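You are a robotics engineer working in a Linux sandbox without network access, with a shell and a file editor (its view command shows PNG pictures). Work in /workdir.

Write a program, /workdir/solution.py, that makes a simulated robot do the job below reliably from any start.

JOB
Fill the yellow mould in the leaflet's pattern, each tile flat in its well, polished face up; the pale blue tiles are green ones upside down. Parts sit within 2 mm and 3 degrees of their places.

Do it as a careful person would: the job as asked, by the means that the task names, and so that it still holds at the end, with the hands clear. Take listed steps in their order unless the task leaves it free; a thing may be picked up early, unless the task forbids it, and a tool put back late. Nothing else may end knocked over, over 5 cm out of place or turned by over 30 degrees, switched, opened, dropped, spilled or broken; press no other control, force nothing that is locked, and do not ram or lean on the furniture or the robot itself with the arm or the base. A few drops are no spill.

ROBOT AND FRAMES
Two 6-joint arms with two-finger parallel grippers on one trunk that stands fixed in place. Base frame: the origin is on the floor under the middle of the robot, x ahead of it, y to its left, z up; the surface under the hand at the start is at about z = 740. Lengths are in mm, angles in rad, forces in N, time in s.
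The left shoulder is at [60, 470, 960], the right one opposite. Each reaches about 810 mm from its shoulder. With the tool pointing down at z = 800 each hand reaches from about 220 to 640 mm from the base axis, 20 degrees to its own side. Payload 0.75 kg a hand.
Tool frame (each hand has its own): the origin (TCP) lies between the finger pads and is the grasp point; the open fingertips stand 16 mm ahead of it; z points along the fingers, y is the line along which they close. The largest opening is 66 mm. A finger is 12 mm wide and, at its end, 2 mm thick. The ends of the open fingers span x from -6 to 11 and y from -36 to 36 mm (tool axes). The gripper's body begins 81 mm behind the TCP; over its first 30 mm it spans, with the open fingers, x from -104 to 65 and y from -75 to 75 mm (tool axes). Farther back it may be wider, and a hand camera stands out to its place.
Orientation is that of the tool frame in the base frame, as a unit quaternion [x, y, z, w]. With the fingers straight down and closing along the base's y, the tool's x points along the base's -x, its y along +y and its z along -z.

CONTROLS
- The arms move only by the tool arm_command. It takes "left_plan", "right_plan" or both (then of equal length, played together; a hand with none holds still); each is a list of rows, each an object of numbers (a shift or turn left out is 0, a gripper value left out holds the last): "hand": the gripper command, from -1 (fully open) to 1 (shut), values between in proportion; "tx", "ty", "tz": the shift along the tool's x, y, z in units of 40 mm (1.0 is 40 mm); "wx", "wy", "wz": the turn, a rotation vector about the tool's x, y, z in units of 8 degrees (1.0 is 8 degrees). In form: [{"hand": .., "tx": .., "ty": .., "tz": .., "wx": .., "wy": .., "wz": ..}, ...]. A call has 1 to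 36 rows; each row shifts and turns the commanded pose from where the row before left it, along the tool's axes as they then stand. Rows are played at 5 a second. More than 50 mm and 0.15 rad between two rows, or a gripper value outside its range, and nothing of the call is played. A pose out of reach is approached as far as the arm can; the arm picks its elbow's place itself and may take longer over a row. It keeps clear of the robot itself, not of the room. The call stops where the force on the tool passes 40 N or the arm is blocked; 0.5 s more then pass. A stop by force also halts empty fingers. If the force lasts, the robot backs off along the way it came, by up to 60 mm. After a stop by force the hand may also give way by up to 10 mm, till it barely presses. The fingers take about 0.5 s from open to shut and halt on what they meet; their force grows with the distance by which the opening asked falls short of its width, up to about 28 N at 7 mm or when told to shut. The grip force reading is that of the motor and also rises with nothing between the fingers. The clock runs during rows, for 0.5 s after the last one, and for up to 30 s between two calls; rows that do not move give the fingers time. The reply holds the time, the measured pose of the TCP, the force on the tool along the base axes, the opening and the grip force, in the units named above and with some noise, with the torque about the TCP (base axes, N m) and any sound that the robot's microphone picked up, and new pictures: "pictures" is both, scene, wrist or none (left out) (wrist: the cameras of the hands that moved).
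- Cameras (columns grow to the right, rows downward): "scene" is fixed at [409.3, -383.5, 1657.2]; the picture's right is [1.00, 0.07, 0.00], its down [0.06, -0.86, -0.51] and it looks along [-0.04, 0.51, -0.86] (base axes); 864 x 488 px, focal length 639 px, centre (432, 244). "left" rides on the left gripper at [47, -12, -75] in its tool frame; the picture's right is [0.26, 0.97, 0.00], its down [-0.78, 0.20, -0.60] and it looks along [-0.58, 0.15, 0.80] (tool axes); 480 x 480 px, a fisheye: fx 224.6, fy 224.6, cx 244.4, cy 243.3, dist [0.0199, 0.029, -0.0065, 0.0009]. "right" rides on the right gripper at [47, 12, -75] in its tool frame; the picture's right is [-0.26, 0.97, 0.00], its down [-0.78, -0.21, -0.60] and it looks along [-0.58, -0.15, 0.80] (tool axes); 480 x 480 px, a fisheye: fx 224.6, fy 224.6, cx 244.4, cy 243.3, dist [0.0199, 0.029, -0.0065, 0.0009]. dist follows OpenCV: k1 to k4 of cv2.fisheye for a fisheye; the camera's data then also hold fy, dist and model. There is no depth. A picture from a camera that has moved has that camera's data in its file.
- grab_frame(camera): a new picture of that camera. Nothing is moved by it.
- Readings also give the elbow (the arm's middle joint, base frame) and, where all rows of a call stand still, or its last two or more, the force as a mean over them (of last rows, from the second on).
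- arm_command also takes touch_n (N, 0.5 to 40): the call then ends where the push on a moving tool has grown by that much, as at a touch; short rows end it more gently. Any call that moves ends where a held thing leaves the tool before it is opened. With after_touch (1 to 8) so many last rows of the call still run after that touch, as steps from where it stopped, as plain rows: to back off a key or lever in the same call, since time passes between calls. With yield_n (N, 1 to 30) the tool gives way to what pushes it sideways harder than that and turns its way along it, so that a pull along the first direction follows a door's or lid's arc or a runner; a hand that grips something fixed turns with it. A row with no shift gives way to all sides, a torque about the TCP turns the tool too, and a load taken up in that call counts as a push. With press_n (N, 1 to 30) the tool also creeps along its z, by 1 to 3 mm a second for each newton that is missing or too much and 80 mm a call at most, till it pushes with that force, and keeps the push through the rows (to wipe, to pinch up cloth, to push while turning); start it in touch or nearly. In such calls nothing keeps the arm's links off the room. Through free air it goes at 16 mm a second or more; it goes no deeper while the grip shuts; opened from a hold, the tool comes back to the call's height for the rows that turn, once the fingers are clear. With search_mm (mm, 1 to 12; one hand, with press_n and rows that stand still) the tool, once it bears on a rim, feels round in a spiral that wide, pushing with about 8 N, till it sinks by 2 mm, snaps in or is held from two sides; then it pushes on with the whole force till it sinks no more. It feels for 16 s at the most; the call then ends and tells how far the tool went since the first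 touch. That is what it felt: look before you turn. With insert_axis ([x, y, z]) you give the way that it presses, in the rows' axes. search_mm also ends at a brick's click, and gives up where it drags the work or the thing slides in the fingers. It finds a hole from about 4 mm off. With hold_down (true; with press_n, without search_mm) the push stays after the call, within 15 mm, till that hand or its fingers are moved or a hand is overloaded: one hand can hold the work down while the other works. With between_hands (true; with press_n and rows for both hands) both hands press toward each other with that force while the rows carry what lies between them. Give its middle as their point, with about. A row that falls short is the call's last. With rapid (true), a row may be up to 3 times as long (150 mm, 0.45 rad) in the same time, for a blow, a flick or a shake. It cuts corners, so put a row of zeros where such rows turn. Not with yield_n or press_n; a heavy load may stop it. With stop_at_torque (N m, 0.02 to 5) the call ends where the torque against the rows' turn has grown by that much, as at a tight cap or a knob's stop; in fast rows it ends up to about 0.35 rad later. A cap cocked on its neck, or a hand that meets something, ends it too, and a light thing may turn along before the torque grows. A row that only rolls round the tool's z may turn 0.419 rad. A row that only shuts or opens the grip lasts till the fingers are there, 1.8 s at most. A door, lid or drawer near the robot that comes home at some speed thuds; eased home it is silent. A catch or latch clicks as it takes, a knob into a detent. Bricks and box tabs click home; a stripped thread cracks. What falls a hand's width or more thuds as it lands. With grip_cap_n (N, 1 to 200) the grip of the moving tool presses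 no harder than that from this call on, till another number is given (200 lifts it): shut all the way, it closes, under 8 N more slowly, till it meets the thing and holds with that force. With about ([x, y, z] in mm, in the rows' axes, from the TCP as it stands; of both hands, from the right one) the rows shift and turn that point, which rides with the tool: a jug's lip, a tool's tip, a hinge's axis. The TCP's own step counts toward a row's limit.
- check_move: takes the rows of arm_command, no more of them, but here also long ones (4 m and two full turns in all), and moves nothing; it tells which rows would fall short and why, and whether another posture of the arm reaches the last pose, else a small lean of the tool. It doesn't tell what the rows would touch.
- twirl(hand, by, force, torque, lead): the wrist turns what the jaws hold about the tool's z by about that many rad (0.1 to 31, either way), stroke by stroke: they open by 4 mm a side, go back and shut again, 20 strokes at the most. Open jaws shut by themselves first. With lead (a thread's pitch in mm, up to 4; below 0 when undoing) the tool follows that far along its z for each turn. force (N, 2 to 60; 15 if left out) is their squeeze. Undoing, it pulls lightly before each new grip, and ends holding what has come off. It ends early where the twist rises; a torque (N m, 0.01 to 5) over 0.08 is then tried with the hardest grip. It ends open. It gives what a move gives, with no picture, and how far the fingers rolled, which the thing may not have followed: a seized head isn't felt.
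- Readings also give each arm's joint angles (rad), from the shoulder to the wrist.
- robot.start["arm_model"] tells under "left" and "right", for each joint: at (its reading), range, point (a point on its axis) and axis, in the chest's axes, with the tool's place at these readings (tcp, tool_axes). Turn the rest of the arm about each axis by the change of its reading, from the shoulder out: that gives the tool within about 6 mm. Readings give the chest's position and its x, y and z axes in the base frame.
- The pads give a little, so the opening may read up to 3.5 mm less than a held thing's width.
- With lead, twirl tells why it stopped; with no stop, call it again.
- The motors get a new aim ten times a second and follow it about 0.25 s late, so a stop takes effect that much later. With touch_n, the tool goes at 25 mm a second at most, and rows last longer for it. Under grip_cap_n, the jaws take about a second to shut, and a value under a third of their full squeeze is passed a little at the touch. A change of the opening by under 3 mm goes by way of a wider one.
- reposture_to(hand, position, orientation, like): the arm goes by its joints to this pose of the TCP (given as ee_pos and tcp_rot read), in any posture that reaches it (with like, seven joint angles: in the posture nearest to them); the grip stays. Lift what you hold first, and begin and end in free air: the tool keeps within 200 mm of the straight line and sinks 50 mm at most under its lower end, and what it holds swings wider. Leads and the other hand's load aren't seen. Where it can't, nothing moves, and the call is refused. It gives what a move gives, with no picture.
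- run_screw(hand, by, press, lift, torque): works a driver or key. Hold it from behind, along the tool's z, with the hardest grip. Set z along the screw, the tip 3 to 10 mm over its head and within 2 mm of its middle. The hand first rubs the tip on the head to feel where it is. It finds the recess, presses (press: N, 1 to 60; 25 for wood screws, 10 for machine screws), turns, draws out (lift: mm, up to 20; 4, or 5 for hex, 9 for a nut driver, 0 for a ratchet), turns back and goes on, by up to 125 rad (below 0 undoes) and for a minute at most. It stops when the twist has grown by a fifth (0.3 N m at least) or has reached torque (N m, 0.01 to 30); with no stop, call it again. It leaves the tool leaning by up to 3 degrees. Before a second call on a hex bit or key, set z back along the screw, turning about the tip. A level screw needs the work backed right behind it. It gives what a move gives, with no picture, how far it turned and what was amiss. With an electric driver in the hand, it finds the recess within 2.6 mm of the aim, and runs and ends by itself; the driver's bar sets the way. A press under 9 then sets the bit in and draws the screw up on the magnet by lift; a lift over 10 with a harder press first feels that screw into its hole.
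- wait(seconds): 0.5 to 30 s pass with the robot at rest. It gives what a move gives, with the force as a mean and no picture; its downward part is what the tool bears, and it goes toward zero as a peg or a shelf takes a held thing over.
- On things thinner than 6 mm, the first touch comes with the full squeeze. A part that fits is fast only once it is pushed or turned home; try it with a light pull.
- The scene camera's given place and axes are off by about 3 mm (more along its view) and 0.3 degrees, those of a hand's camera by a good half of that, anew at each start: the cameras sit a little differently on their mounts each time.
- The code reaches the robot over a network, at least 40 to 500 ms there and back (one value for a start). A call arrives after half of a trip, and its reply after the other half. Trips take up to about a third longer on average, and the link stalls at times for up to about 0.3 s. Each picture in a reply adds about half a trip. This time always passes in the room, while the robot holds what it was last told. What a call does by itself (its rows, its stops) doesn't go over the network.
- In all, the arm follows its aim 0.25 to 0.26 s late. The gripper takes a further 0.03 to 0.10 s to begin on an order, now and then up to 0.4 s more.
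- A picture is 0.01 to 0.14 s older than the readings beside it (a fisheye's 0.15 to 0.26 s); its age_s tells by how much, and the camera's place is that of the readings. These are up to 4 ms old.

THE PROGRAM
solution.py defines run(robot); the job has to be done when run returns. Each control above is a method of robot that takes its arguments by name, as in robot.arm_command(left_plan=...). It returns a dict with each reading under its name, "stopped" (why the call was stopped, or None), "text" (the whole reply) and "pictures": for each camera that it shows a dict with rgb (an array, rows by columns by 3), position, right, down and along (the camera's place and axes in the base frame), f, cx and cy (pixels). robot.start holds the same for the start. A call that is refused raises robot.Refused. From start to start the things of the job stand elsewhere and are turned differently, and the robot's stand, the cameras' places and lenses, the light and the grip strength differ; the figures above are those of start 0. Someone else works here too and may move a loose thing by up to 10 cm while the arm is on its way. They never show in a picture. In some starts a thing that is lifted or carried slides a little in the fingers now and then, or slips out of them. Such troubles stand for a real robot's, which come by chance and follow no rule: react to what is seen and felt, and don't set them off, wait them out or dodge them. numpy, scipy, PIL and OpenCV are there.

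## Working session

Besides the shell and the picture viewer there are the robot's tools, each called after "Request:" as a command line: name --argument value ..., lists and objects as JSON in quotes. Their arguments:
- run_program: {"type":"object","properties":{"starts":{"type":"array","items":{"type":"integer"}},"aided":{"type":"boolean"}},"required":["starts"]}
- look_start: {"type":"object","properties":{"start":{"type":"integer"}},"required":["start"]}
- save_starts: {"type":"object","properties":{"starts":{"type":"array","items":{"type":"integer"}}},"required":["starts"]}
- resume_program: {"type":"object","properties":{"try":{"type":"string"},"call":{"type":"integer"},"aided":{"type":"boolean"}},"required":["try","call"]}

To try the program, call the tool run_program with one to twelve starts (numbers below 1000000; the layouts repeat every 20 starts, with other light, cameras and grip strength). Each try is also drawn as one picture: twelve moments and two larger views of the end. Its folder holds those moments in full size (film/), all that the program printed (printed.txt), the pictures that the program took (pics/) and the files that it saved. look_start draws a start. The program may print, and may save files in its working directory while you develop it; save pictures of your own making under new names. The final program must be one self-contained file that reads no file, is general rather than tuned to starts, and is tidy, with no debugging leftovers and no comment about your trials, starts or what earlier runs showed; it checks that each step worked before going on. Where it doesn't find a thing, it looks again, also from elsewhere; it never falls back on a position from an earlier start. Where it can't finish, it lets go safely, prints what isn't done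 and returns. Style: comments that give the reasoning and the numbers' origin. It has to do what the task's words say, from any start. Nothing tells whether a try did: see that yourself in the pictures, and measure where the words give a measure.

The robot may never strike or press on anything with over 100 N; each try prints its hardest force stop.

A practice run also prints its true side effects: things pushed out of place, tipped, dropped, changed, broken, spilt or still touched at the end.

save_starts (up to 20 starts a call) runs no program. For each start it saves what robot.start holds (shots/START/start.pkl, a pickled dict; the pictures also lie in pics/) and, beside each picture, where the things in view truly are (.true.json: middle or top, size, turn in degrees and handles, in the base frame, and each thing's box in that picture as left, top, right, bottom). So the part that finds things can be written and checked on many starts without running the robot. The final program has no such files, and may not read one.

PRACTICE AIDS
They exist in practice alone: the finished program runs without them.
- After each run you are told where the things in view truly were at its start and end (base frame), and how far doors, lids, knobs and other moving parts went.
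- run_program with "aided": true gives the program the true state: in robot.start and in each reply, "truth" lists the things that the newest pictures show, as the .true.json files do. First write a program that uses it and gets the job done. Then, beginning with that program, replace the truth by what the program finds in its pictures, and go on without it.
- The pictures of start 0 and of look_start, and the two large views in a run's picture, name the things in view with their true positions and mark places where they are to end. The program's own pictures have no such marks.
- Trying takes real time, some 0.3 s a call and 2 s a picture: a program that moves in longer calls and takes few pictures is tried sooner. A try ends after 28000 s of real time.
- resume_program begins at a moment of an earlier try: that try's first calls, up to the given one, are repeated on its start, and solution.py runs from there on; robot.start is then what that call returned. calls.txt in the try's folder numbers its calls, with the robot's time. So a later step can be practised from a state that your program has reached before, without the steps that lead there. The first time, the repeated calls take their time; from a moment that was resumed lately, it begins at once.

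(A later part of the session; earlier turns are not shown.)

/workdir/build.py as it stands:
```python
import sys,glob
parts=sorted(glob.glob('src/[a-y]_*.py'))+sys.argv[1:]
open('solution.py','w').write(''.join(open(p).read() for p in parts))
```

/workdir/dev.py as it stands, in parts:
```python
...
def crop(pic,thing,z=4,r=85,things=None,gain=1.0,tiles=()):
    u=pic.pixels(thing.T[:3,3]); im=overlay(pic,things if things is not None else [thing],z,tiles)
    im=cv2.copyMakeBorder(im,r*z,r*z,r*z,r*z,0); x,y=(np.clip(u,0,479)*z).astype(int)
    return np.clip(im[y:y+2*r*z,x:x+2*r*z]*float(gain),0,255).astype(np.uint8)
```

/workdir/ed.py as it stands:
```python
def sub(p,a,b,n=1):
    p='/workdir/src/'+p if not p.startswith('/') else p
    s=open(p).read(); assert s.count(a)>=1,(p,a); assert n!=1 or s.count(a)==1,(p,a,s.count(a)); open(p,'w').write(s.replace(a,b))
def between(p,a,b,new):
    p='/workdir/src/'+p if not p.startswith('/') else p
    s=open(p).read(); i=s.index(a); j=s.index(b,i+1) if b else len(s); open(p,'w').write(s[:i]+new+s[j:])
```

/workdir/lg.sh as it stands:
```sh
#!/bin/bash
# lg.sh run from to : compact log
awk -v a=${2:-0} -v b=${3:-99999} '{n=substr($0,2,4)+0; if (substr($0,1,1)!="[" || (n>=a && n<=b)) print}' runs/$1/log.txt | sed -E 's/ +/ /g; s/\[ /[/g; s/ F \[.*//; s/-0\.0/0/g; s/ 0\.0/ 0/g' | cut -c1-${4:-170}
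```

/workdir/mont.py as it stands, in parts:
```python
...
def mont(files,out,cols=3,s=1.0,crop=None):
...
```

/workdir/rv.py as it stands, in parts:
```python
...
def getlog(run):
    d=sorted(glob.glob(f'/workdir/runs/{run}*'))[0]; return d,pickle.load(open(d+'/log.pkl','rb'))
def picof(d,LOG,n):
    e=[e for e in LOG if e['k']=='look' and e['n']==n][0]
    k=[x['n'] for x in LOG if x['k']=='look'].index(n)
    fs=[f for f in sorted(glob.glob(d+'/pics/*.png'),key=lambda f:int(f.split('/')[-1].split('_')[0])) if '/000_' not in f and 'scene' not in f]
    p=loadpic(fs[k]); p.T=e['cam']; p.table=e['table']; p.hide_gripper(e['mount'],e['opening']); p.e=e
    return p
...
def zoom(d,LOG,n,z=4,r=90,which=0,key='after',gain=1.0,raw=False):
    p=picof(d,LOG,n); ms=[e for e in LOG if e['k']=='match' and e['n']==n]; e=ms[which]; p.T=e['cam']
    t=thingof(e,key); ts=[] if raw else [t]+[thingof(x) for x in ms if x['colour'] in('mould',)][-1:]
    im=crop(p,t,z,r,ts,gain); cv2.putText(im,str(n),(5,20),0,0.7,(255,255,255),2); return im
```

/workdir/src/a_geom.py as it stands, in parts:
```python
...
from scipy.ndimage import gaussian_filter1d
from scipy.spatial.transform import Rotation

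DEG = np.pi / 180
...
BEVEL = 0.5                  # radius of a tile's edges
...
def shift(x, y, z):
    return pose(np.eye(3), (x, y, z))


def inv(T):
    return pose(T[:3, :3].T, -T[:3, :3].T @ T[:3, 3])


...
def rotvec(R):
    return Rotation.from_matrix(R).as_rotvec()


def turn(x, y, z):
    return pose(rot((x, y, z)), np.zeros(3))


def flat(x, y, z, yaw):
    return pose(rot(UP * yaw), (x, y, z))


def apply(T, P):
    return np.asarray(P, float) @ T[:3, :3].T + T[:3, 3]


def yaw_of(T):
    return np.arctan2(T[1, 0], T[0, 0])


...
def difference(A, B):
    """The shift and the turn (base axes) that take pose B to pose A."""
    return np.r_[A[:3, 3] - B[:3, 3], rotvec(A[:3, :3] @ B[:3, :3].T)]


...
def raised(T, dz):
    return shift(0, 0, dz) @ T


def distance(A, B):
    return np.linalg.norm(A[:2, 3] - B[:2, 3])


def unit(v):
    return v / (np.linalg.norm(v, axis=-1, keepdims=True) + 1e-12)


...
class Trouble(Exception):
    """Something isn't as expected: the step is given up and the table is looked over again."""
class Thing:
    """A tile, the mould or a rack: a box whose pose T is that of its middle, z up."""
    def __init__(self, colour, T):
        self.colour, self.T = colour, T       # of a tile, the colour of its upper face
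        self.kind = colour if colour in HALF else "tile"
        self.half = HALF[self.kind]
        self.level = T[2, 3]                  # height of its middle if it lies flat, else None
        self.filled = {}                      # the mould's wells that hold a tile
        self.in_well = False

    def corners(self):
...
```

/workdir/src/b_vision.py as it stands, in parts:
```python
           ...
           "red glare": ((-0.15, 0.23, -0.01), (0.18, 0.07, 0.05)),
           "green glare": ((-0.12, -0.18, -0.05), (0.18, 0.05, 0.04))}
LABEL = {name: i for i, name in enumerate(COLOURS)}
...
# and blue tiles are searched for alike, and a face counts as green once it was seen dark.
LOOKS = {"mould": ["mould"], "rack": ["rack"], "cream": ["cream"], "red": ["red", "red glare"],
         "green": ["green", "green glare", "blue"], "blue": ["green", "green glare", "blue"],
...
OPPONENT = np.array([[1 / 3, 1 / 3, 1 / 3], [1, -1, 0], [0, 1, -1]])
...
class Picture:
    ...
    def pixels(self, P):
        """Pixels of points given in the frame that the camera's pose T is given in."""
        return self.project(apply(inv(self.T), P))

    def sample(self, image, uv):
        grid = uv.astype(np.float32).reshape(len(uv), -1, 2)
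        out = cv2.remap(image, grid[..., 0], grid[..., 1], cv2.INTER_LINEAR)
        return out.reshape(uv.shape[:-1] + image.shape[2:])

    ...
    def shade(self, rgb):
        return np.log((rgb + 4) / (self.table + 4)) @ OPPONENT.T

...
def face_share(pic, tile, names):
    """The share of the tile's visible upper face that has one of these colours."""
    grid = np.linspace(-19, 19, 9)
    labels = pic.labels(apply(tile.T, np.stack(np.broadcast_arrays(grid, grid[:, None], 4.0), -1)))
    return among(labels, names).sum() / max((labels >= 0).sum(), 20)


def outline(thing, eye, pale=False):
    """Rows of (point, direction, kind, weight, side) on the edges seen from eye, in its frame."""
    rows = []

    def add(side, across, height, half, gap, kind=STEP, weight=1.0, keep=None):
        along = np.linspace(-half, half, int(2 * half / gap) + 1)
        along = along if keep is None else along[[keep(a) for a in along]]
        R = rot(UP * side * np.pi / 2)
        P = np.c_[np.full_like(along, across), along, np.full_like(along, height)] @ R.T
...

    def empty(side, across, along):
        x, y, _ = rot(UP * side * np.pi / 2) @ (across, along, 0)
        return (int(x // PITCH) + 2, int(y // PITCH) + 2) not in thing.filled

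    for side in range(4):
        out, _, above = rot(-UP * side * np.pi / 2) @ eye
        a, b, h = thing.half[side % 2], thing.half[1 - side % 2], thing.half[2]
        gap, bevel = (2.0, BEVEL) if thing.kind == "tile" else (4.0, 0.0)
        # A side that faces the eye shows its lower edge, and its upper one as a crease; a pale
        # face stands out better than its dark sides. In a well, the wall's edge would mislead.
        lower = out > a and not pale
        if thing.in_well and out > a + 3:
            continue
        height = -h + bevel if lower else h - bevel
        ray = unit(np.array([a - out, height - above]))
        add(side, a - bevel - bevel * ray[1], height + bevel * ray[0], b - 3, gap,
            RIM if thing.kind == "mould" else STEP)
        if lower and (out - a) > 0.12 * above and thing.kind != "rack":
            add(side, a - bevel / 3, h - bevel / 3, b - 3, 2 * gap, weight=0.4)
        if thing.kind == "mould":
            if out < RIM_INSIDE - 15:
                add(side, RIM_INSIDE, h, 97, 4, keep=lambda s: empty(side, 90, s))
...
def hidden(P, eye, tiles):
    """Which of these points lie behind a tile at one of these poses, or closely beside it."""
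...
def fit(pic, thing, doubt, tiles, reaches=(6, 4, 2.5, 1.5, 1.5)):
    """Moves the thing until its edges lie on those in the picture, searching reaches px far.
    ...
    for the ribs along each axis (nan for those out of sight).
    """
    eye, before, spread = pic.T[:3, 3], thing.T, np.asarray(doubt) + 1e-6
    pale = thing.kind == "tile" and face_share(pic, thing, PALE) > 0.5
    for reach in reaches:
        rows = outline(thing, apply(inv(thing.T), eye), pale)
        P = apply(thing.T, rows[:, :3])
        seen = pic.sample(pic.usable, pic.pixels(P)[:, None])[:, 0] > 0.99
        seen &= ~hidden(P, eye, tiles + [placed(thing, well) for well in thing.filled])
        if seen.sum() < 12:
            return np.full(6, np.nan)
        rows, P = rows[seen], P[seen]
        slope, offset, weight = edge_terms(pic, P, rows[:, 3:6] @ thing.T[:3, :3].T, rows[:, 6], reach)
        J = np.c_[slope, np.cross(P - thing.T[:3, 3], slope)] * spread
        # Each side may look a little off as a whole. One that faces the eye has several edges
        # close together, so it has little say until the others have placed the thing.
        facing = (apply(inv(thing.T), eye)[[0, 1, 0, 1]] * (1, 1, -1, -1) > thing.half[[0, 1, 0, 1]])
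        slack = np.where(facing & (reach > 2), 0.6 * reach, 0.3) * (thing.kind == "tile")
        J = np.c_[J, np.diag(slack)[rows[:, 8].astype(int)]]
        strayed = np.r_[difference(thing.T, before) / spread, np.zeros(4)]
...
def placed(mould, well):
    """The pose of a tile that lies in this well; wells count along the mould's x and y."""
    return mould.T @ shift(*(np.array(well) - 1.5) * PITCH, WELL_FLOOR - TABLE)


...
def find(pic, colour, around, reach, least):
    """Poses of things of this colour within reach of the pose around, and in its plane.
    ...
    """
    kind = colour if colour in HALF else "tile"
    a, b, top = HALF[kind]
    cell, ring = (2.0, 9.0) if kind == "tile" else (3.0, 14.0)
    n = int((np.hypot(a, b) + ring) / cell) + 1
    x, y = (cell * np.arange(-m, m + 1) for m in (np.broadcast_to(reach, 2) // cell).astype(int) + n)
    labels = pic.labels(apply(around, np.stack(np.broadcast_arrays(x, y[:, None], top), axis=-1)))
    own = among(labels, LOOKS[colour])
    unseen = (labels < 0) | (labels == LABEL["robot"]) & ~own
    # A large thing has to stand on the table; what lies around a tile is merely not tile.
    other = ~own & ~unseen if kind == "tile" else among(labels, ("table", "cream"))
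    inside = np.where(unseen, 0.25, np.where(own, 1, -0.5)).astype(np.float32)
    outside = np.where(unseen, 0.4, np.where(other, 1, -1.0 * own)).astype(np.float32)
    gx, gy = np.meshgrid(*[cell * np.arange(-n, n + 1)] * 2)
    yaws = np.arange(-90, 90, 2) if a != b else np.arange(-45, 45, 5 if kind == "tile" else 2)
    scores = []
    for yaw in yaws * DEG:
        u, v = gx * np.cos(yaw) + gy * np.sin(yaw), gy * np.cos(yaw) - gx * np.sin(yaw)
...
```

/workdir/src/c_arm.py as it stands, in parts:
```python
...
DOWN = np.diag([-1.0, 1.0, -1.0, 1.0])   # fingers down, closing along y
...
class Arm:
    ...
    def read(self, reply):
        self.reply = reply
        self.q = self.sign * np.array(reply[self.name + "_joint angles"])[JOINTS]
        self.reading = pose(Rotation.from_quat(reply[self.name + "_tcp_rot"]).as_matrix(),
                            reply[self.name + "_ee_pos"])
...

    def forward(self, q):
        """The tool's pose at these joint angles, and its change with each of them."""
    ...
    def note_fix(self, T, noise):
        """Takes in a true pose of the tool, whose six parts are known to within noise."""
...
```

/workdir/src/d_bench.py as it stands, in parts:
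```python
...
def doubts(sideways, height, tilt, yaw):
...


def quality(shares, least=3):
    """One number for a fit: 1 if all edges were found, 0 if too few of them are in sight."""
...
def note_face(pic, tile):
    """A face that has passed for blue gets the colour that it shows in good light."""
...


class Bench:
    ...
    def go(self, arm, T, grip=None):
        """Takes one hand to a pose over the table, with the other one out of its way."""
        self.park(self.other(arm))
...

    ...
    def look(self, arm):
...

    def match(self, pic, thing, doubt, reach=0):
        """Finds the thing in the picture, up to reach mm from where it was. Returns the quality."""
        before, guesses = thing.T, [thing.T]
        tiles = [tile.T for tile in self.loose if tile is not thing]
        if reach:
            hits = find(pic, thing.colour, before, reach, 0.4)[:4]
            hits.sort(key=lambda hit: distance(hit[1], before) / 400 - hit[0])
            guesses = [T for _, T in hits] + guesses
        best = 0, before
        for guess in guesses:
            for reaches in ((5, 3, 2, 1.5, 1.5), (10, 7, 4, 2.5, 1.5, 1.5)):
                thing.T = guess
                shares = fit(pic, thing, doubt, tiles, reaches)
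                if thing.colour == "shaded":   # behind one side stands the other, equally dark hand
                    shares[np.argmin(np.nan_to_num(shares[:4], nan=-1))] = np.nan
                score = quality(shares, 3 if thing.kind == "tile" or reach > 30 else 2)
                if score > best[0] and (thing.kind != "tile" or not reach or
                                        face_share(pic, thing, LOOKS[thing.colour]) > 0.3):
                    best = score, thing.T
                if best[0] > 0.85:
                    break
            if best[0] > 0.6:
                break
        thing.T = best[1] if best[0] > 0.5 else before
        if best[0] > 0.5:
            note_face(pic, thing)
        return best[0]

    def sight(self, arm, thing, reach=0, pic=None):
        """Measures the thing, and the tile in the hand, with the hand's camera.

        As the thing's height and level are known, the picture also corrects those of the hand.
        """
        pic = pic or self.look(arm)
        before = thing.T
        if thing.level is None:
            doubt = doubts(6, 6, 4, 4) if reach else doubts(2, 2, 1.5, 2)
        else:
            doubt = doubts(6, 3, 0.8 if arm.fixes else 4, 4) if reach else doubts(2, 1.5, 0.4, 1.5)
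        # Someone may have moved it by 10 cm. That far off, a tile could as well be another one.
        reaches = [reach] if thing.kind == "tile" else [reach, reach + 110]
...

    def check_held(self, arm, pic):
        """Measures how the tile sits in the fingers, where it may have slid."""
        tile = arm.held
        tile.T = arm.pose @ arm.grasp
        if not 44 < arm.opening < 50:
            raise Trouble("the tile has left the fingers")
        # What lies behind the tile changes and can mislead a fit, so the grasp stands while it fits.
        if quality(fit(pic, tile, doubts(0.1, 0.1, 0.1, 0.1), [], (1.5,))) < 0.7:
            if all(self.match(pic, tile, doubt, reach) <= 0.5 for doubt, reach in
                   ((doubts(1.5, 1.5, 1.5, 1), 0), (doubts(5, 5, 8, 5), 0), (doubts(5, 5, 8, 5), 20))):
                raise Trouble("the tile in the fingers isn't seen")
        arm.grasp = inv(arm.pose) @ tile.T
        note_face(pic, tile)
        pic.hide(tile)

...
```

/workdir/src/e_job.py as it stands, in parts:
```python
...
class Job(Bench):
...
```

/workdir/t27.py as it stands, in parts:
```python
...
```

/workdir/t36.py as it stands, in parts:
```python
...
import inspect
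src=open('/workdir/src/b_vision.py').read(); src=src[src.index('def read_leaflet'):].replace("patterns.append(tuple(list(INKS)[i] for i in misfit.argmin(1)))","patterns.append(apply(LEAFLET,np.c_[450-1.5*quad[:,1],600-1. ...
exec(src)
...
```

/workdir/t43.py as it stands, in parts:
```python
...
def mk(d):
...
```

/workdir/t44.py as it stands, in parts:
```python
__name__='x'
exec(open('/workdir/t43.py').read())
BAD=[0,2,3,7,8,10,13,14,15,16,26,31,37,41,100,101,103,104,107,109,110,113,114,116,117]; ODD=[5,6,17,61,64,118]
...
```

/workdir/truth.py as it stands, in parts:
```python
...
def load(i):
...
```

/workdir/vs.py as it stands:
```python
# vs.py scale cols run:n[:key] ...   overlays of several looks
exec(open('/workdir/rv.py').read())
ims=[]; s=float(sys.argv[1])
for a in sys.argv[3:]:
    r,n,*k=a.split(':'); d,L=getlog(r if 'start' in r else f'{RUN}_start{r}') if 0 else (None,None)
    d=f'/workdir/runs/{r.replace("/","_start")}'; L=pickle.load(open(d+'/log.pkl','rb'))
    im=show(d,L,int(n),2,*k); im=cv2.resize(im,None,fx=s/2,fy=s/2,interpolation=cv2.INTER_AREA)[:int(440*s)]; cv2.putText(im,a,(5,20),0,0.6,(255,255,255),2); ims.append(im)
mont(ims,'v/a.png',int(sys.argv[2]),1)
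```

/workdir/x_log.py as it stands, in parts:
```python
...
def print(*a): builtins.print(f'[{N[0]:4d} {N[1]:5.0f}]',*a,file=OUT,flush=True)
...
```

```bash
cd /workdir; python3 t27.py 014_start17 179 535 628; python3 t27.py 014_start6 776; python3 t27.py 014_start18 24; python3 t27.py 014_start0 440 448; python3 t27.py 014_start3 435 550;  python3 vs.py 1.0 4 014/17:179 014/17:535 014/17:628 014/6:776 014/18:24 014/0:448 014/3:435 014/3:550
```

```text
179 green green [423.00  44.00 778.00] was 0.00 now 0.82 [1.00 0.91 0.73 1.00  nan  nan] [-0.02 -0.06  0.08]
179 mould mould [391.00 119.00 744.00] was 0.41 now 0.41 [0.03  nan 0.04  nan 0.02 0.64] [0.14 0.06 0.02]
179 mould mould [391.00 119.00 744.00] was 0.41 now 0.41 [0.03  nan 0.04  nan 0.02 0.64] [0.14 0.06 0.02]
535 red red [308.00  48.00 761.00] was 0.00 now 0.27 [0.08 0.05 0.71 1.00  nan  nan] [ 0.00 -0.00 -0.00]
535 red red [308.00  48.00 761.00] was 0.82 now 0.00 [nan nan nan nan nan nan] [0.00 0.00 0.00]
535 mould mould [376.00 133.00 744.00] was 0.55 now 0.55 [0.38 0.42 0.93 0.91  nan 0.50] [-0.24 -0.08  0.30]
628 red red [298.00  50.00 759.00] was 0.00 now 0.37 [1.00 0.95 0.00 1.00  nan  nan] [ 0.00 -0.00  0.00]
628 red red [298.00  50.00 759.00] was 0.75 now 0.00 [nan nan nan nan nan nan] [0.00 0.00 0.00]
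628 mould mould [369.00 131.00 744.00] was 0.40 now 0.40 [0.24  nan 1.00  nan  nan 0.53] [0.02 0.31 0.10]
628 mould mould [369.00 131.00 744.00] was 0.40 now 0.40 [0.24  nan 1.00  nan  nan 0.53] [0.02 0.31 0.10]
776 cream cream [405.00 298.00 761.00] was 0.00 now 0.91 [1.00 0.91 1.00 0.88  nan  nan] [0.00 0.00 0.00]
776 mould mould [461.00 208.00 744.00] was 0.44 now 0.44 [0.14 0.89 1.00 1.00  nan  nan] [0.26 0.37 0.05]
776 mould mould [461.00 208.00 744.00] was 0.44 now 0.44 [0.14 0.89 1.00 1.00  nan  nan] [0.26 0.37 0.05]
24 cream cream [410.00  64.00 775.00] was 0.00 now 0.84 [0.77 0.83 1.00 1.00  nan  nan] [ 0.05 -0.04  0.03]
24 mould mould [352.00 152.00 744.00] was 0.49 now 0.49 [ nan 0.11  nan 0.28 0.11 0.00] [-0.22 -0.11  0.04]
24 mould mould [352.00 152.00 744.00] was 0.49 now 0.49 [ nan 0.11  nan 0.28 0.11 0.00] [-0.22 -0.11  0.04]
440 mould mould [398.00 218.00 744.00] was 0.61 now 0.61 [0.95 1.00  nan  nan 0.44 0.70] [ 0.09 -0.07 -0.10]
448 mould mould [398.00 218.00 744.00] was 0.88 now 0.88 [1.00 0.97  nan  nan  nan  nan] [-0.81 -0.14 -0.27]
435 mould mould [475.00 138.00 744.00] was 0.91 now 0.91 [ nan 0.88 0.92 1.00  nan 1.00] [-6.32 -0.82 -0.33]
550 mould mould [453.00 147.00 744.00] was 0.74 now 0.74 [1.00 0.60 0.94 1.00  nan  nan] [ 1.47 -1.18 -0.94]
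```

View /workdir/v/a.png

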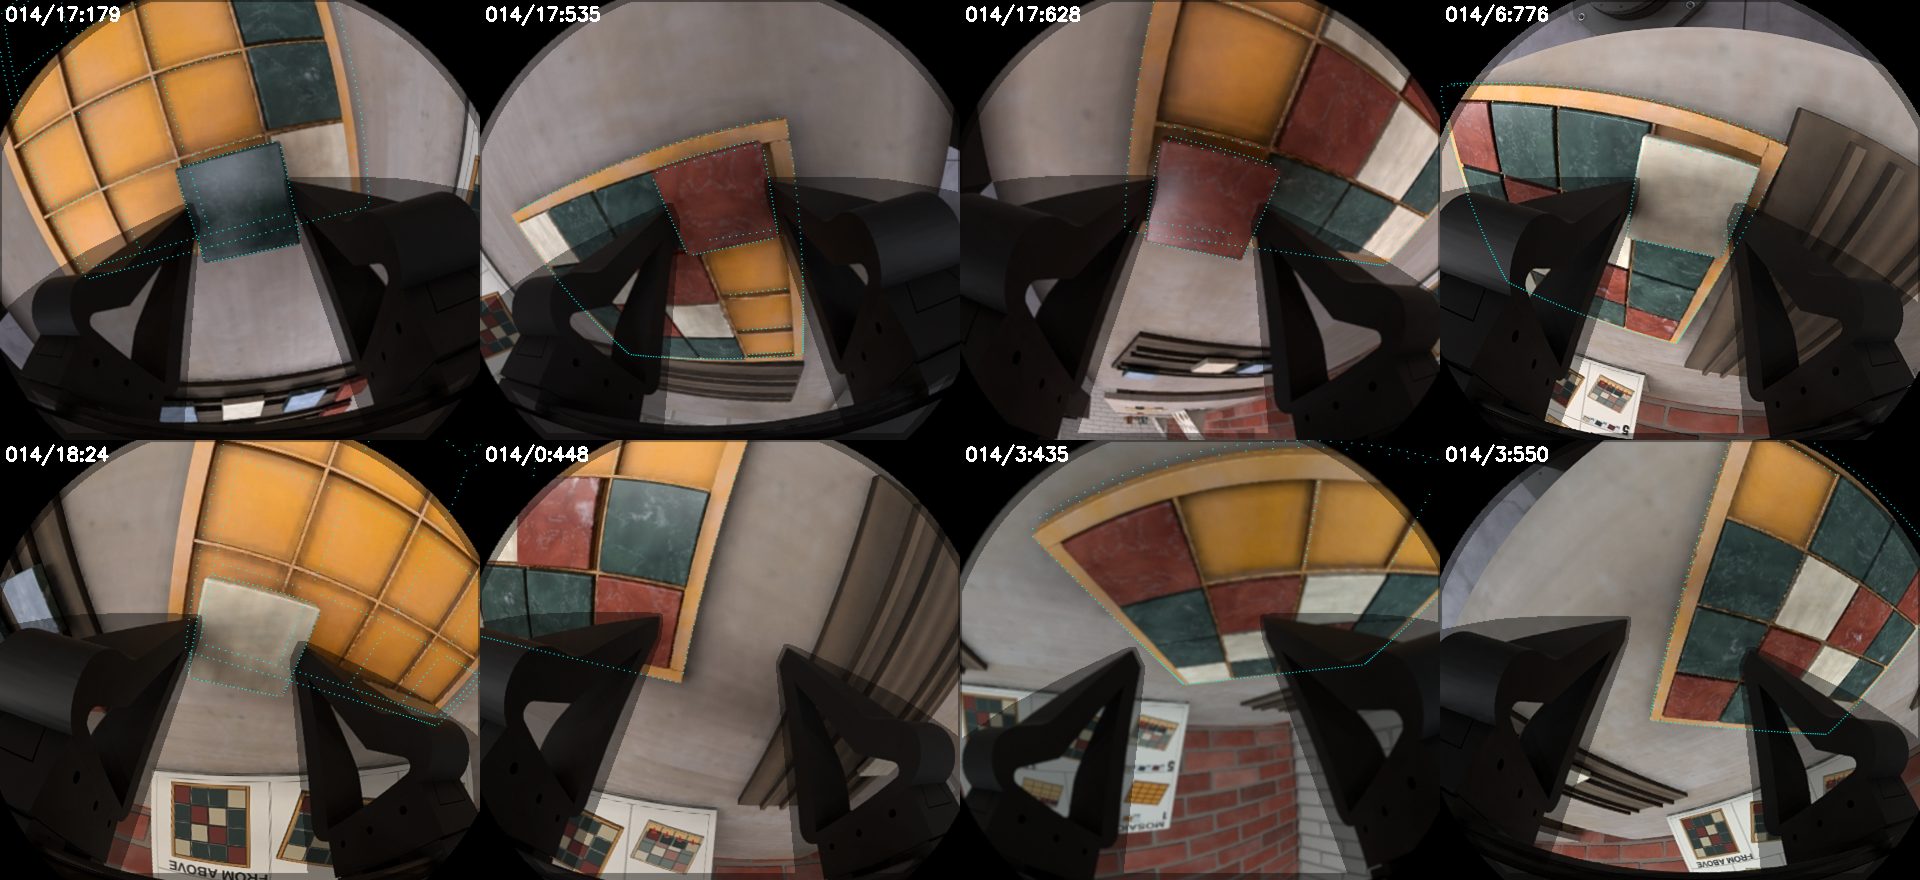

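```bash
cd /workdir; for r in "014_start6 338 360" "014_start6 425 434" "014_start3 500 510"; do ./lg.sh $r 130 | grep -E 'match|trouble|hand_over|grip'; done; python3 - <<'E'
exec(open('/workdir/rv.py').read())
for r in ('014_start6','014_start3'):
    d,L=getlog(r); print([e['n'] for e in L if e['k']=='match' and e['colour']=='shaded'])
E
python3 vs.py 1.0 4 014/6:346:before 014/6:357:before 014/6:433:before 014/3:509:before
```

```text
[339 508] match blue 0 1.00 [-0.1 -0.1 0.1] [0 0 -0.1]
[340 510] gripped 46.9 depth 4.3
[341 511] hand_over
[343 517] match blue held 0 0.94 [0.6 -3.0 -0.6] [1.1 -0.8 1.3]
[345 524] grip
[346 524] match shaded 30 0.45 [0.0 0 0] [0.0 0 0]
[346 524] trouble: the tile isn't seen
[352 540] match mould 60 0.93 [-3.5 -7.6 0.5] [-0.6 0.3 -0.9]
[352 540] hand_over
[356 554] grip
[357 554] match shaded 30 0.38 [0.0 0 0] [0.0 0 0]
[357 554] trouble: the tile isn't seen
[426 701] match blue held 0 0.79 [0 -0.8 0.3] [-0.4 0 -1.2]
[428 708] grip
[429 708] match shaded 30 0.52 [3.3 0.3 0.5] [-1.5 -2.8 -1.5]
[433 712] match shaded 0 0.34 [0.0 0 0] [0.0 0 0]
[433 712] trouble: the tile isn't seen
[501 809] match blue 0 0.56 [3.0 -0.1 -0.1] [0.1 0 -0.6]
[502 811] gripped 47.2 depth 2.1
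[503 812] hand_over
[506 824] match blue held 0 0.77 [1.4 -3.0 -1.2] [1.9 -0.5 -0.6]
[508 832] grip
[509 832] match shaded 30 0.38 [0.0 0 0] [0.0 0 0]
[509 832] trouble: the tile isn't seen
[346, 357, 429, 433, 444, 449, 591, 595, 597, 599, 713, 715, 717]
[382, 384, 388, 467, 469, 471, 474, 509, 520, 522, 525, 528]
```

```bash
cd /workdir; cat > t45.py <<'E'
exec(open('/workdir/rv.py').read())
ims=[]
for r,ns in (('014_start6',(346,357,429,433,444,591)),('014_start3',(509,520))):
    d,L=getlog(r)
    for n in ns:
        ims.append(zoom(d,L,n,2,115,0,'before',1.8))
mont(ims,'v/a.png',4,1)
E
python3 t45.py
```

```text
(no output)
```

View /workdir/v/a.png

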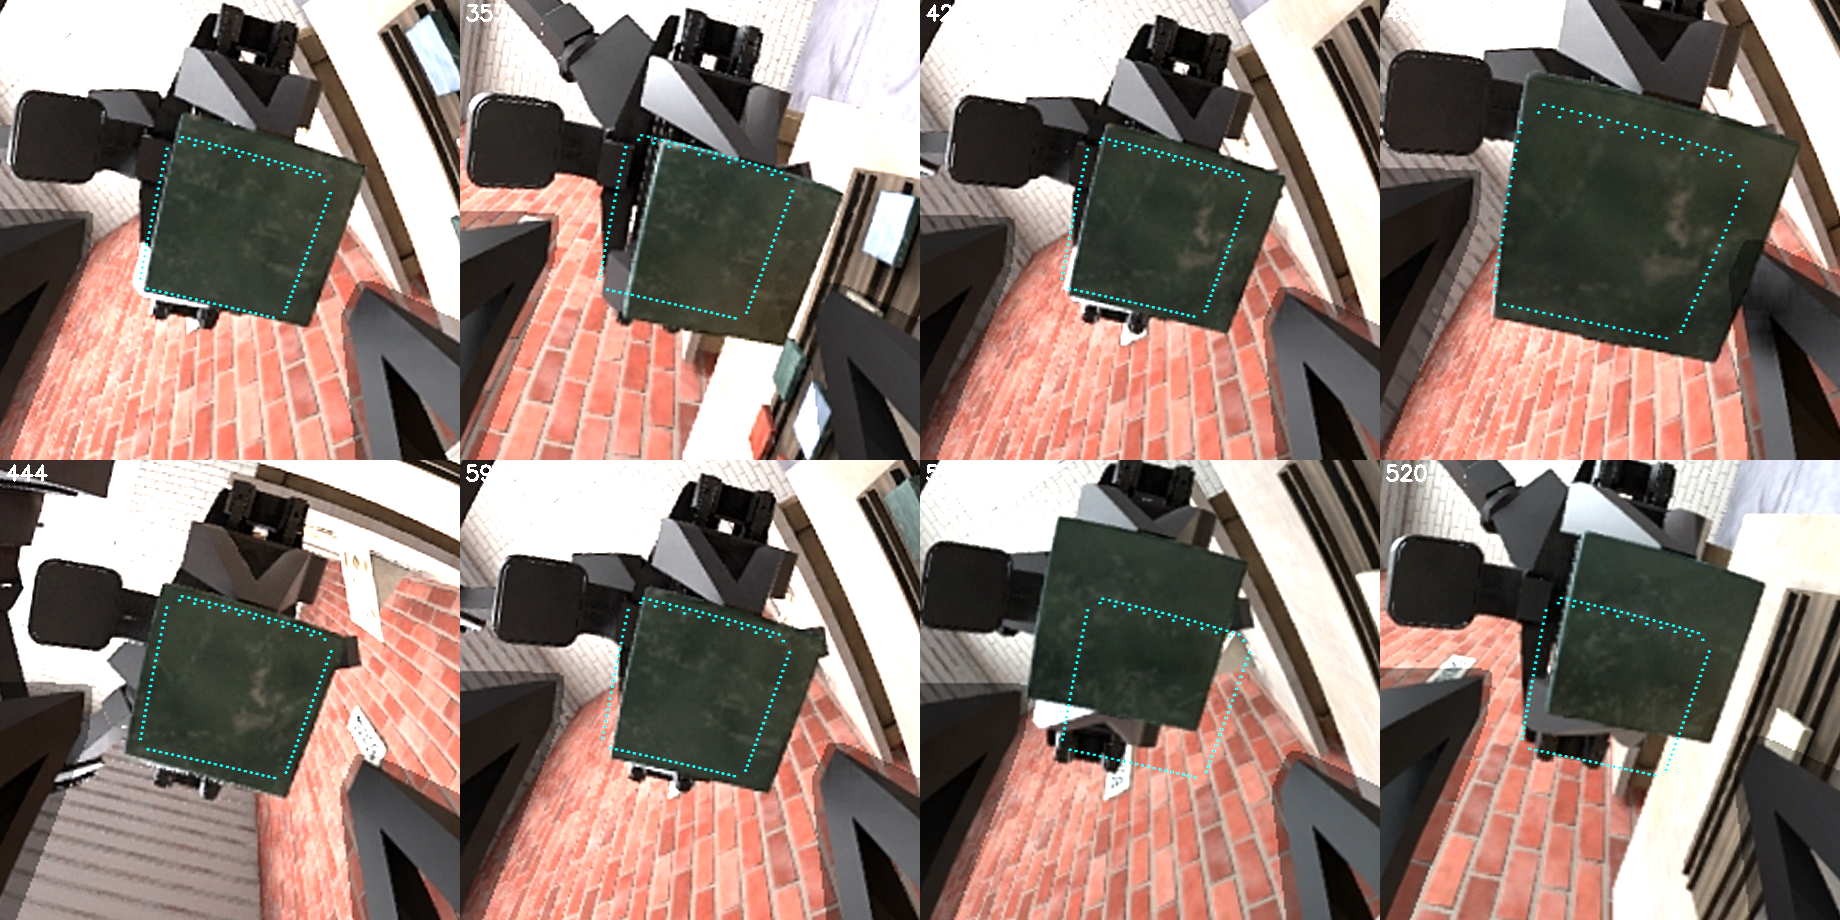

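```bash
cd /workdir; cat > t46.py <<'E'
exec(open('/workdir/rv.py').read())
np.set_printoptions(precision=2, suppress=True, linewidth=200, floatmode='fixed')
H=[]
for d in sorted(glob.glob('/workdir/runs/01[234]*')):
    try: L=pickle.load(open(d+'/log.pkl','rb'))
    except Exception: continue
    o=[];R=[]
    for e in [e for e in L if e['k']=='match' and e['colour']=='shaded']:
        p=picof(d,L,e['n']); p.T=e['cam']
        H.append((d.split('/')[-1],e,dict(rgb=p.rgb.astype(np.uint8),T=p.T,table=p.table,usable=p.usable.astype(np.uint8),focal=p.focal,centre=p.centre,dist=p.dist)))
        if e['score']>0.7:
            g=np.linspace(-20,20,15); P=apply(e['after'],np.stack(np.broadcast_arrays(g,g[:,None],4.0),-1)); uv=p.pixels(P)
            o.append(p.shade(p.sample(p.smooth,uv)).reshape(-1,3))
            g=np.linspace(-50,50,41); Q=np.stack(np.broadcast_arrays(g,g[:,None],4.0),-1); uv=p.pixels(apply(e['after'],Q))
            s=p.shade(p.sample(p.smooth,uv)); k=(abs(Q[...,:2]).max(-1)>29)&(s[...,0]<-0.9)&(p.sample(p.usable,uv)>0.99); R.append(s[k])
    if o:
        o=np.vstack(o);R=np.vstack(R); print(d[-11:],'tile',o.mean(0),o.std(0),np.percentile(o[:,2]-o[:,1],[2,10,50]),'dark',R.mean(0),R.std(0),np.percentile(R[:,2]-R[:,1],[50,90,98]))
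pickle.dump(H,open('hand.pkl','wb')); print(len(H))
E
python3 t46.py
```

```text
/012_start7 tile [-1.41 -0.12  0.17] [0.13 0.03 0.04] [0.18 0.23 0.29] dark [-1.66  0.10  0.09] [0.42 0.09 0.09] [-0.01  0.07  0.15]
/014_start0 tile [-1.40 -0.17  0.12] [0.14 0.03 0.03] [0.19 0.22 0.28] dark [-1.57  0.08  0.07] [0.39 0.10 0.10] [-0.01  0.06  0.08]
014_start17 tile [-1.39 -0.12  0.16] [0.12 0.03 0.03] [0.17 0.22 0.29] dark [-1.60  0.09  0.06] [0.41 0.10 0.07] [-0.02  0.03  0.17]
/014_start2 tile [-1.31 -0.16  0.11] [0.13 0.03 0.03] [0.19 0.21 0.27] dark [-1.58  0.10  0.07] [0.39 0.10 0.09] [-0.02  0.02  0.05]
/014_start3 tile [-1.49 -0.16  0.11] [0.14 0.06 0.04] [0.17 0.21 0.27] dark [-1.66  0.04  0.03] [0.47 0.09 0.10] [-0.01  0.05  0.09]
/014_start5 tile [-1.50 -0.18  0.07] [0.13 0.04 0.02] [0.15 0.18 0.25] dark [-1.68  0.05  0.03] [0.40 0.09 0.09] [-0.01  0.04  0.08]
/014_start6 tile [-1.54 -0.16  0.12] [0.11 0.06 0.04] [0.16 0.21 0.29] dark [-1.64  0.05  0.03] [0.46 0.09 0.09] [-0.01  0.04  0.07]
49
```

```bash
cd /workdir; cat > e8.py <<'E'


def run(robot):
    import pickle
    job=Job(robot); out=[]; shown=0
    for arm in (job.right,job.left):
        job.go(arm,shift(330,100*arm.side,900)@DOWN)
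        A=arm.forward(arm.aim)[0]
        for y in ((-300,-124,50) if arm is job.right else (0,200,400)):
          for x in (180,210,240,270):
            for yaw in (0,90,180,-90):
              for lean in (0,):
                T=shift(x,y,758)@turn(0,0,yaw*DEG)@DOWN
                rows=[]; last=A
                for B in [raised(T,h) for h in (140,100,80,60,40,20,0)]:
                    S=inv(last)@B; last=B
                    rows.append(dict(zip(("tx","ty","tz","wx","wy","wz"),map(float,np.r_[S[:3,3]/40,rotvec(S[:3,:3])/(8*DEG)]))))
                try: r=robot.check_move(**{arm.name+'_plan':rows}); t=r['text']
                except robot.Refused as e: t='REFUSED '+str(e); r={}
                out.append((arm.name,x,y,yaw,t))
                if shown<2: print({k:v for k,v in r.items()}); shown+=1
    pickle.dump(out,open('keep.pkl','wb'))
E
python3 build.py e8.py
```

```text
(no output)
```

Request:
run_program --starts '[17]'

```text
start 17: the program ran to its end; ended at 34 s after 100 calls; force stops 0; side effects: none; picture: runs/015_start17/film.png
truly, at the start (base frame, mm): sample mould middle [403.0, 102.0, 744.0], turned -87.0 degrees; red mosaic tile middle [543.0, 285.0, 760.0], turned -93.0 degrees; green mosaic tile middle [303.0, 299.0, 760.0], turned -92.0 degrees; green mosaic tile middle [472.0, -220.0, 760.0], turned -104.0 degrees; cream mosaic tile middle [469.0, 377.0, 760.0], turned -96.0 degrees; green mosaic tile middle [309.0, 388.0, 760.0], turned -99.0 degrees; red mosaic tile middle [549.0, -241.0, 760.0], turned -99.0 degrees; cream mosaic tile middle [389.0, 381.0, 760.0], turned -93.0 degrees; green mosaic tile middle [463.0, 290.0, 760.0], turned -92.0 degrees; green mosaic tile middle [296.0, -271.0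, 760.0], turned -102.0 degrees; cream mosaic tile middle [394.0, -202.0, 760.0], turned -101.0 degrees; red mosaic tile middle [383.0, 295.0, 760.0], turned -90.0 degrees; green mosaic tile middle [374.0, -288.0, 760.0], turned -105.0 degrees; cream mosaic tile middle [549.0, 372.0, 760.0], turned -95.0 degrees; green mosaic tile middle [316.0, -185.0, 760.0], turned -101.0 degrees; green mosaic tile middle [452.0, -306.0, 760.0], turned -102.0 degrees
truly, at the end (base frame, mm): sample mould middle [403.0, 102.0, 744.0], turned -87.0 degrees; red mosaic tile middle [543.0, 285.0, 760.0], turned -93.0 degrees; green mosaic tile middle [303.0, 299.0, 760.0], turned -92.0 degrees; green mosaic tile middle [472.0, -220.0, 760.0], turned -104.0 degrees; cream mosaic tile middle [469.0, 377.0, 760.0], turned -96.0 degrees; green mosaic tile middle [309.0, 388.0, 760.0], turned -99.0 degrees; red mosaic tile middle [549.0, -241.0, 760.0], turned -99.0 degrees; cream mosaic tile middle [389.0, 381.0, 760.0], turned -93.0 degrees; green mosaic tile middle [463.0, 290.0, 760.0], turned -92.0 degrees; green mosaic tile middle [296.0, -271.0, 760.0], turned -102.0 degrees; cream mosaic tile middle [394.0, -202.0, 760.0], turned -101.0 degrees; red mosaic tile middle [383.0, 295.0, 760.0], turned -90.0 degrees; green mosaic tile middle [374.0, -288.0, 760.0], turned -105.0 degrees; cream mosaic tile middle [549.0, 372.0, 760.0], turned -95.0 degrees; green mosaic tile middle [316.0, -185.0, 760.0], turned -101.0 degrees; green mosaic tile middle [452.0, -306.0, 760.0], turned -102.0 degrees
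{'stopped': None, 'text': "right hand would fall short: row 3, 4, 5, 6, 7 (row 3: the arm would meet the robot's body; short by 17.0 mm and 0.0 rad; no clear posture reaches the last pose from here)", 'right hand would fall short': "row 3, 4, 5, 6, 7 (row 3: the arm would meet the robot's body; short by 17.0 mm and 0.0 rad; no clear posture reaches the last pose from here)", 'pictures': {}}
{'stopped': None, 'text': "right hand would fall short: row 3, 4, 5, 6, 7 (row 3: the arm would meet the robot's body; short by 16.0 mm and 0.0 rad; no clear posture reaches the last pose from here)", 'right hand would fall short': "row 3, 4, 5, 6, 7 (row 3: the arm would meet the robot's body; short by 16.0 mm and 0.0 rad; no clear posture reaches the last pose from here)", 'pictures': {}}
```

```bash
cd /workdir; python3 - <<'E'
import pickle,re
o=pickle.load(open('runs/015_start17/keep.pkl','rb'))
H=(140,100,80,60,40,20,0); last=None;s=''
for a,x,y,w,t in o:
    if (a,y)!=last: s+=f'\n{a} y={y}:'; last=(a,y)
    if w==0: s+=f' | x{x}'
    m=re.search(r'row (\d): ([^;]*); short by ([\d.]+)',t)
    s+=' '+(f"{758+H[int(m[1])-1]+float(m[3]):.0f}{'' if 'robot' in m[2] else '?'}" if m else 'ok')
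print(s); print({re.sub(r'[\d.]+','',t)[:160] for *_,t in o})
E
```

```text
right y=-300: | x180 855 854 845 854 | x210 768 853 ok 853 | x240 ok 763 ok 763 | x270 ok ok ok ok
right y=-124: | x180 855 854 845 854 | x210 768 853 ok 853 | x240 ok 763 ok 763 | x270 ok ok ok ok
right y=50: | x180 855 854 844 854 | x210 768 854 ok 854 | x240 ok 763 ok 763 | x270 ok ok ok ok
left y=0: | x180 857 854 852 854 | x210 769 854 ok 854 | x240 ok 763 ok 764 | x270 ok ok ok ok
left y=200: | x180 857 854 853 854 | x210 769 854 ok 854 | x240 ok 763 ok 763 | x270 ok ok ok ok
left y=400: | x180 875 906 864 910 | x210 766 863 833 863 | x240 ok 763 813 763 | x270 ok ok 771 ok
{"left hand would fall short: row , , , , , ,  (row : the arm would meet the robot's body; short by  mm and  rad; no clear posture reaches the last pose from here", "left hand would fall short: row , , ,  (row : the arm would meet the robot's body; short by  mm and  rad; no clear posture reaches the last pose from here; it d", "right hand would fall short: row , , , ,  (row : the arm would meet the robot's body; short by  mm and  rad; no clear posture reaches the last pose from here)", "right hand would fall short: row  (row : the arm would meet the robot's body; short by  mm and  rad; no clear posture reaches the last pose from here; it does w", "left hand would fall short: row , , , , ,  (row : the arm would meet the robot's body; short by  mm and  rad; no clear posture reaches the last pose from here)", 'every row is in reach', "left hand would fall short: row , ,  (row : the arm would meet the robot's body; short by  mm and  rad; no clear posture reaches the last pose from here; it doe", "left hand would fall short: row , , , ,  (row : the arm would meet the robot's body; short by  mm and  rad; no clear posture reaches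 the last pose from here)", "left hand would fall short: row  (row : the arm would meet the robot's body; short by  mm and  rad; no clear posture reaches the last pose from here; it does wi"}
```

```bash
cd /workdir; cp -r src src_014; cat ed.py; cat > p1.py <<'E'
exec(open('/workdir/ed.py').read())
V='b_vision.py'
sub(V,'''           "green glare": ((-0.12, -0.18, -0.05), (0.18, 0.05, 0.04))}''',
'''           "green glare": ((-0.12, -0.18, -0.05), (0.18, 0.05, 0.04)),
           "shaded": ((-1.42, -0.15, 0.13), (0.22, 0.06, 0.05))}   # a green face held upright
SHADOW = 0.75   # the light that is left under the hand, where cream is as dim as the table''')
between(V,'LOOKS = {','PALE =','''GREENISH = ["green", "green glare", "blue"]
LOOKS = {"mould": ["mould"], "rack": ["rack"], "cream": ["cream"], "red": ["red", "red glare"],
         "green": GREENISH, "blue": GREENISH, "shaded": ["shaded", "green"]}
''')
sub(V,'''    unseen = (labels < 0) | (labels == LABEL["robot"]) & ~own
''','''    unseen = (labels < 0) | (labels == LABEL["robot"]) & (colour != "shaded")
''')
sub(V,'''        seen &= ~hidden(P, eye, tiles + [placed(thing, well) for well in thing.filled])
''','''        seen &= ~hidden(P, eye, tiles + [placed(thing, well) for well in thing.filled])
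        if thing.kind == "mould":      # seen at under 30 degrees, its rim is a few pixels wide
            seen &= unit(eye - P)[:, 2] > 0.5
''')
sub(V,'''def outline(thing, eye, pale=False):''','''def sides_in_place(pic, T):
    """For each side of a tile at T: 1 if its edge is seen there, 0 if not, nan if it can't be told.

    A well allows 0.75 mm either way. An edge that rests on a rib stands out and is raised; seen
    from across the tile, both make it appear farther out, by 2 mm at least.
    """
    across, eye = np.arange(-6, 5.5, 0.2), apply(inv(T), pic.T[:3, 3])
    verdict = np.full((4, 2), np.nan)
    for side, end in itertools.product(range(4), (0, 1)):
        along = np.linspace(10, 21, 16)[:, None] * (2 * end - 1)
        S = turn(0, 0, side * np.pi / 2)
        uv = pic.pixels(apply(T @ S, np.stack(np.broadcast_arrays(24 + across, along, 3.8), -1)))
        if eye @ S[:3, 0] < 26 and pic.sample(pic.usable, uv)[:, across < 3].min() > 0.99:
            rgb = np.median(pic.sample(pic.rgb, uv), axis=0)      # the median drops the veins
            rgb = rgb / (rgb[:10].mean() + 15) @ OPPONENT.T
            step = np.linalg.norm(gaussian_filter1d(rgb, 2, axis=0, order=1) * (5, 10, 10), axis=1)
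            peaks = argrelmax(step)[0]
            # True edges reach 0.2 or more, the marbling 0.06.
            verdict[side, end] = np.any((abs(across[peaks] + 0.1) < 1.6) & (step[peaks] > 0.12))
    return np.fmin(*verdict.T)


def outline(thing, eye, pale=False):''')
sub(V,''' stands out better than its dark sides. In a well, the wall's edge would mislead.
        lower = out > a and not pale
        if thing.in_well and out > a + 3:
            continue
''',''' stands out better than its dark sides.
        lower = out > a and not pale
''')
sub(V,'''        gap, bevel = (2.0, BEVEL) if thing.kind == "tile" else (4.0, 0.0)
''','''        gap, bevel = (2.0, BEVEL) if thing.kind == "tile" else (3.0, 0.0)
''')
G='a_geom.py'
sub(G,'from scipy.spatial','from scipy.signal import argrelmax\nfrom scipy.spatial')
sub(G,'        self.in_well = False\n','')
B='d_bench.py'
between(B,'    def match(','    def check_held','''    def match(self, pic, thing, doubt, reach=0):
        """Finds the thing in the picture, up to reach mm from where it was. Returns the quality."""
        before, guesses = thing.T, [thing.T]
        tiles = [tile.T for tile in self.loose if tile is not thing]
        if reach:
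            # Where the two hands meet, their readings disagree by up to 25 mm, also in depth.
            depths = range(-24, 37, 12) if thing.colour == "shaded" else [0]
            hits = [hit for depth in depths
                    for hit in find(pic, thing.colour, before @ shift(0, 0, depth), reach, 0.4)[:4]]
            hits.sort(key=lambda hit: distance(hit[1], before) / 400 - hit[0])
            guesses = [T for _, T in hits[:4]] + guesses
        searches = [(5, 3, 2, 1.5, 1.5), (10, 7, 4, 2.5, 1.5, 1.5)]
        searches += [(24, 18, 12, 7, 4, 2.5, 1.5, 1.5)] * (thing.kind == "mould")
        best = 0, before
        for guess in guesses:
            for reaches in searches:
                thing.T = guess
                shares = fit(pic, thing, doubt, tiles, reaches)
                if thing.colour == "shaded":   # behind one side stands the other, equally dark hand
                    shares[np.argmin(np.nan_to_num(shares[:4], nan=-1))] = np.nan
                score = quality(shares, 3 if thing.kind == "tile" or reach > 30 else 2)
                if score > best[0] and (thing.kind != "tile" or not reach or
                                        face_share(pic, thing, LOOKS[thing.colour]) > 0.3):
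                    best = score, thing.T
                if best[0] > 0.85:
                    break
            if best[0] > 0.6:
                break
        thing.T = best[1] if best[0] > 0.5 else before
        if best[0] > 0.5:
            note_face(pic, thing)
        return best[0]

    def sight(self, arm, thing, reach=0, pic=None):
        """Measures the thing, and the tile in the hand, with the hand's camera.

        As the thing's height and level are known, the picture also corrects those of the hand.
        """
        pic = pic or self.look(arm)
        before = thing.T
        if thing.level is None:
            doubt = doubts(6, 6, 4, 4) if reach else doubts(2, 2, 1.5, 2)
        else:
            doubt = doubts(6, 3, 0.8 if arm.fixes else 4, 4) if reach else doubts(2, 1.5, 0.4, 1.5)
        if self.match(pic, thing, doubt, reach) <= 0.5:
            # Someone may have moved it by 10 cm; that far off, a tile could be another one.
            if thing.kind == "tile":
                pic.table = pic.table * (SHADOW if thing.colour == "cream" else 1)
            if self.match(pic, thing, doubt, reach + (10 if thing.kind == "tile" else 110)) <= 0.5:
                raise Trouble(f"the {thing.kind} isn't seen")
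        if thing.level is not None:
            true = flat(*thing.T[:2, 3], thing.level, yaw_of(thing.T))
            noise = doubts(500, 1, 1, 90) if thing.kind == "tile" else doubts(500, 0.5, 0.3, 90)
            if thing in self.charted and distance(thing.T, before) < 30:
                true, noise = before, doubts(3, 0.5, 0.3, 0.7)
            pic.T = true @ inv(thing.T) @ pic.T
            thing.T = true
            arm.note_fix(pic.T @ inv(arm.mount), noise)
        if arm.held:
            arm.held.T = arm.pose @ arm.grasp
        return pic

''')
E
python3 p1.py; sed -i 's/; t.in_well=e\[.in_well.\]//' rv.py
cat > t47.py <<'E'
__name__='x'
exec(open('/workdir/t43.py').read())
class B(Bench):
    def __init__(s): s.loose=[]
b=B(); ims=[]; o=''
for r,e,d in pickle.load(open('hand.pkl','rb')):
    p=mk(d); t=Thing('shaded',e['before']); t0=time.time()
    s=b.match(p,t,e['doubt'],40 if e['reach'] else 0)
    o+=f" {r[-3:]}:{e['n']}/{e['reach']} {e['score']:.2f}>{s:.2f}"+(str(difference(t.T,e['after'])[:3].round(1)) if abs(difference(t.T,e['after'])[:3]).max()>1 else '')
    if e['reach']: im=crop(p,t,2,70,None,1.8); cv2.putText(im,f"{r[-2:]}:{e['n']} {s:.2f}",(5,20),0,0.6,(0,255,255),2); ims.append(im)
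print(o); mont(ims,'v/a.png',7,1)
BAD=[0,2,3,7,8,10,13,14,15,16,26,31,37,41,100,101,103,104,107,109,110,113,114,116,117]
print([(i,i in BAD) for i,(a,n,e,p,f) in enumerate(D) if (np.nanmin(sides_in_place(p,e['T']))==0)!=(i in BAD)])
E
python3 t47.py
```

```text
def sub(p,a,b,n=1):
    p='/workdir/src/'+p if not p.startswith('/') else p
    s=open(p).read(); assert s.count(a)>=1,(p,a); assert n!=1 or s.count(a)==1,(p,a,s.count(a)); open(p,'w').write(s.replace(a,b))
def between(p,a,b,new):
    p='/workdir/src/'+p if not p.startswith('/') else p
    s=open(p).read(); i=s.index(a); j=s.index(b,i+1) if b else len(s); open(p,'w').write(s[:i]+new+s[j:])
 rt7:170/30 0.83>0.83 rt7:175/0 0.90>0.90 rt7:178/0 0.84>0.84 rt0:378/30 0.79>0.79 rt0:383/0 0.86>0.86 rt0:474/30 0.67>0.70 rt0:478/0 0.73>0.73 t17:476/30 0.76>0.76 t17:480/0 0.87>0.87 t17:482/0 0.87>0.87 rt2:124/30 0.84>0.90[ 1.4 -2.2 -0.3] rt2:126/15 0.87>0.87 rt2:129/0 0.87>0.87 rt2:358/30 0.78>0.78 rt2:360/15 0.84>0.84 rt2:362/0 0.81>0.81 rt3:382/30 0.77>0.77 rt3:384/15 0.79>0.79 rt3:388/0 0.81>0.81 rt3:467/30 0.81>0.81 rt3:469/15 0.73>0.70[ 1.4 -1.3  0.9] rt3:471/0 0.76>0.76 rt3:474/0 0.76>0.76 rt3:509/30 0.38>0.72[-22.4  13.6  -7.3] rt3:520/30 0.84>0.84[-0.3  2.0  1.3] rt3:522/15 0.82>0.82 rt3:525/0 0.76>0.76 rt3:528/0 0.84>0.84 rt5:215/30 0.67>0.67 rt5:217/0 0.74>0.74 rt5:220/0 0.73>0.73 rt5:319/30 0.76>0.76 rt5:322/0 0.84>0.84 rt5:325/0 0.84>0.84 rt5:420/30 0.90>0.90 rt5:424/0 0.90>0.90 rt6:346/30 0.45>0.80[-4.4 15.6 -8.6] rt6:357/30 0.38>0.73[-2.7 16.5 -9.1] rt6:429/30 0.52>0.81[-4.4 14.6 -8.6] rt6:433/0 0.34>0.34 rt6:444/30 0.87>0.86 rt6:449/0 0.84>0.84 rt6:591/30 0.71>0.83[ 0.2 -2.0 -0.6] rt6:595/0 0.76>0.76 rt6:597/0 0.75>0.75 rt6:599/0 0.79>0.79 rt6:713/30 0.76>0.76 rt6:715/0 0.86>0.86 rt6:717/0 0.87>0.87
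[(5, False), (17, False), (37, True), (61, False), (64, False), (118, False)]
```

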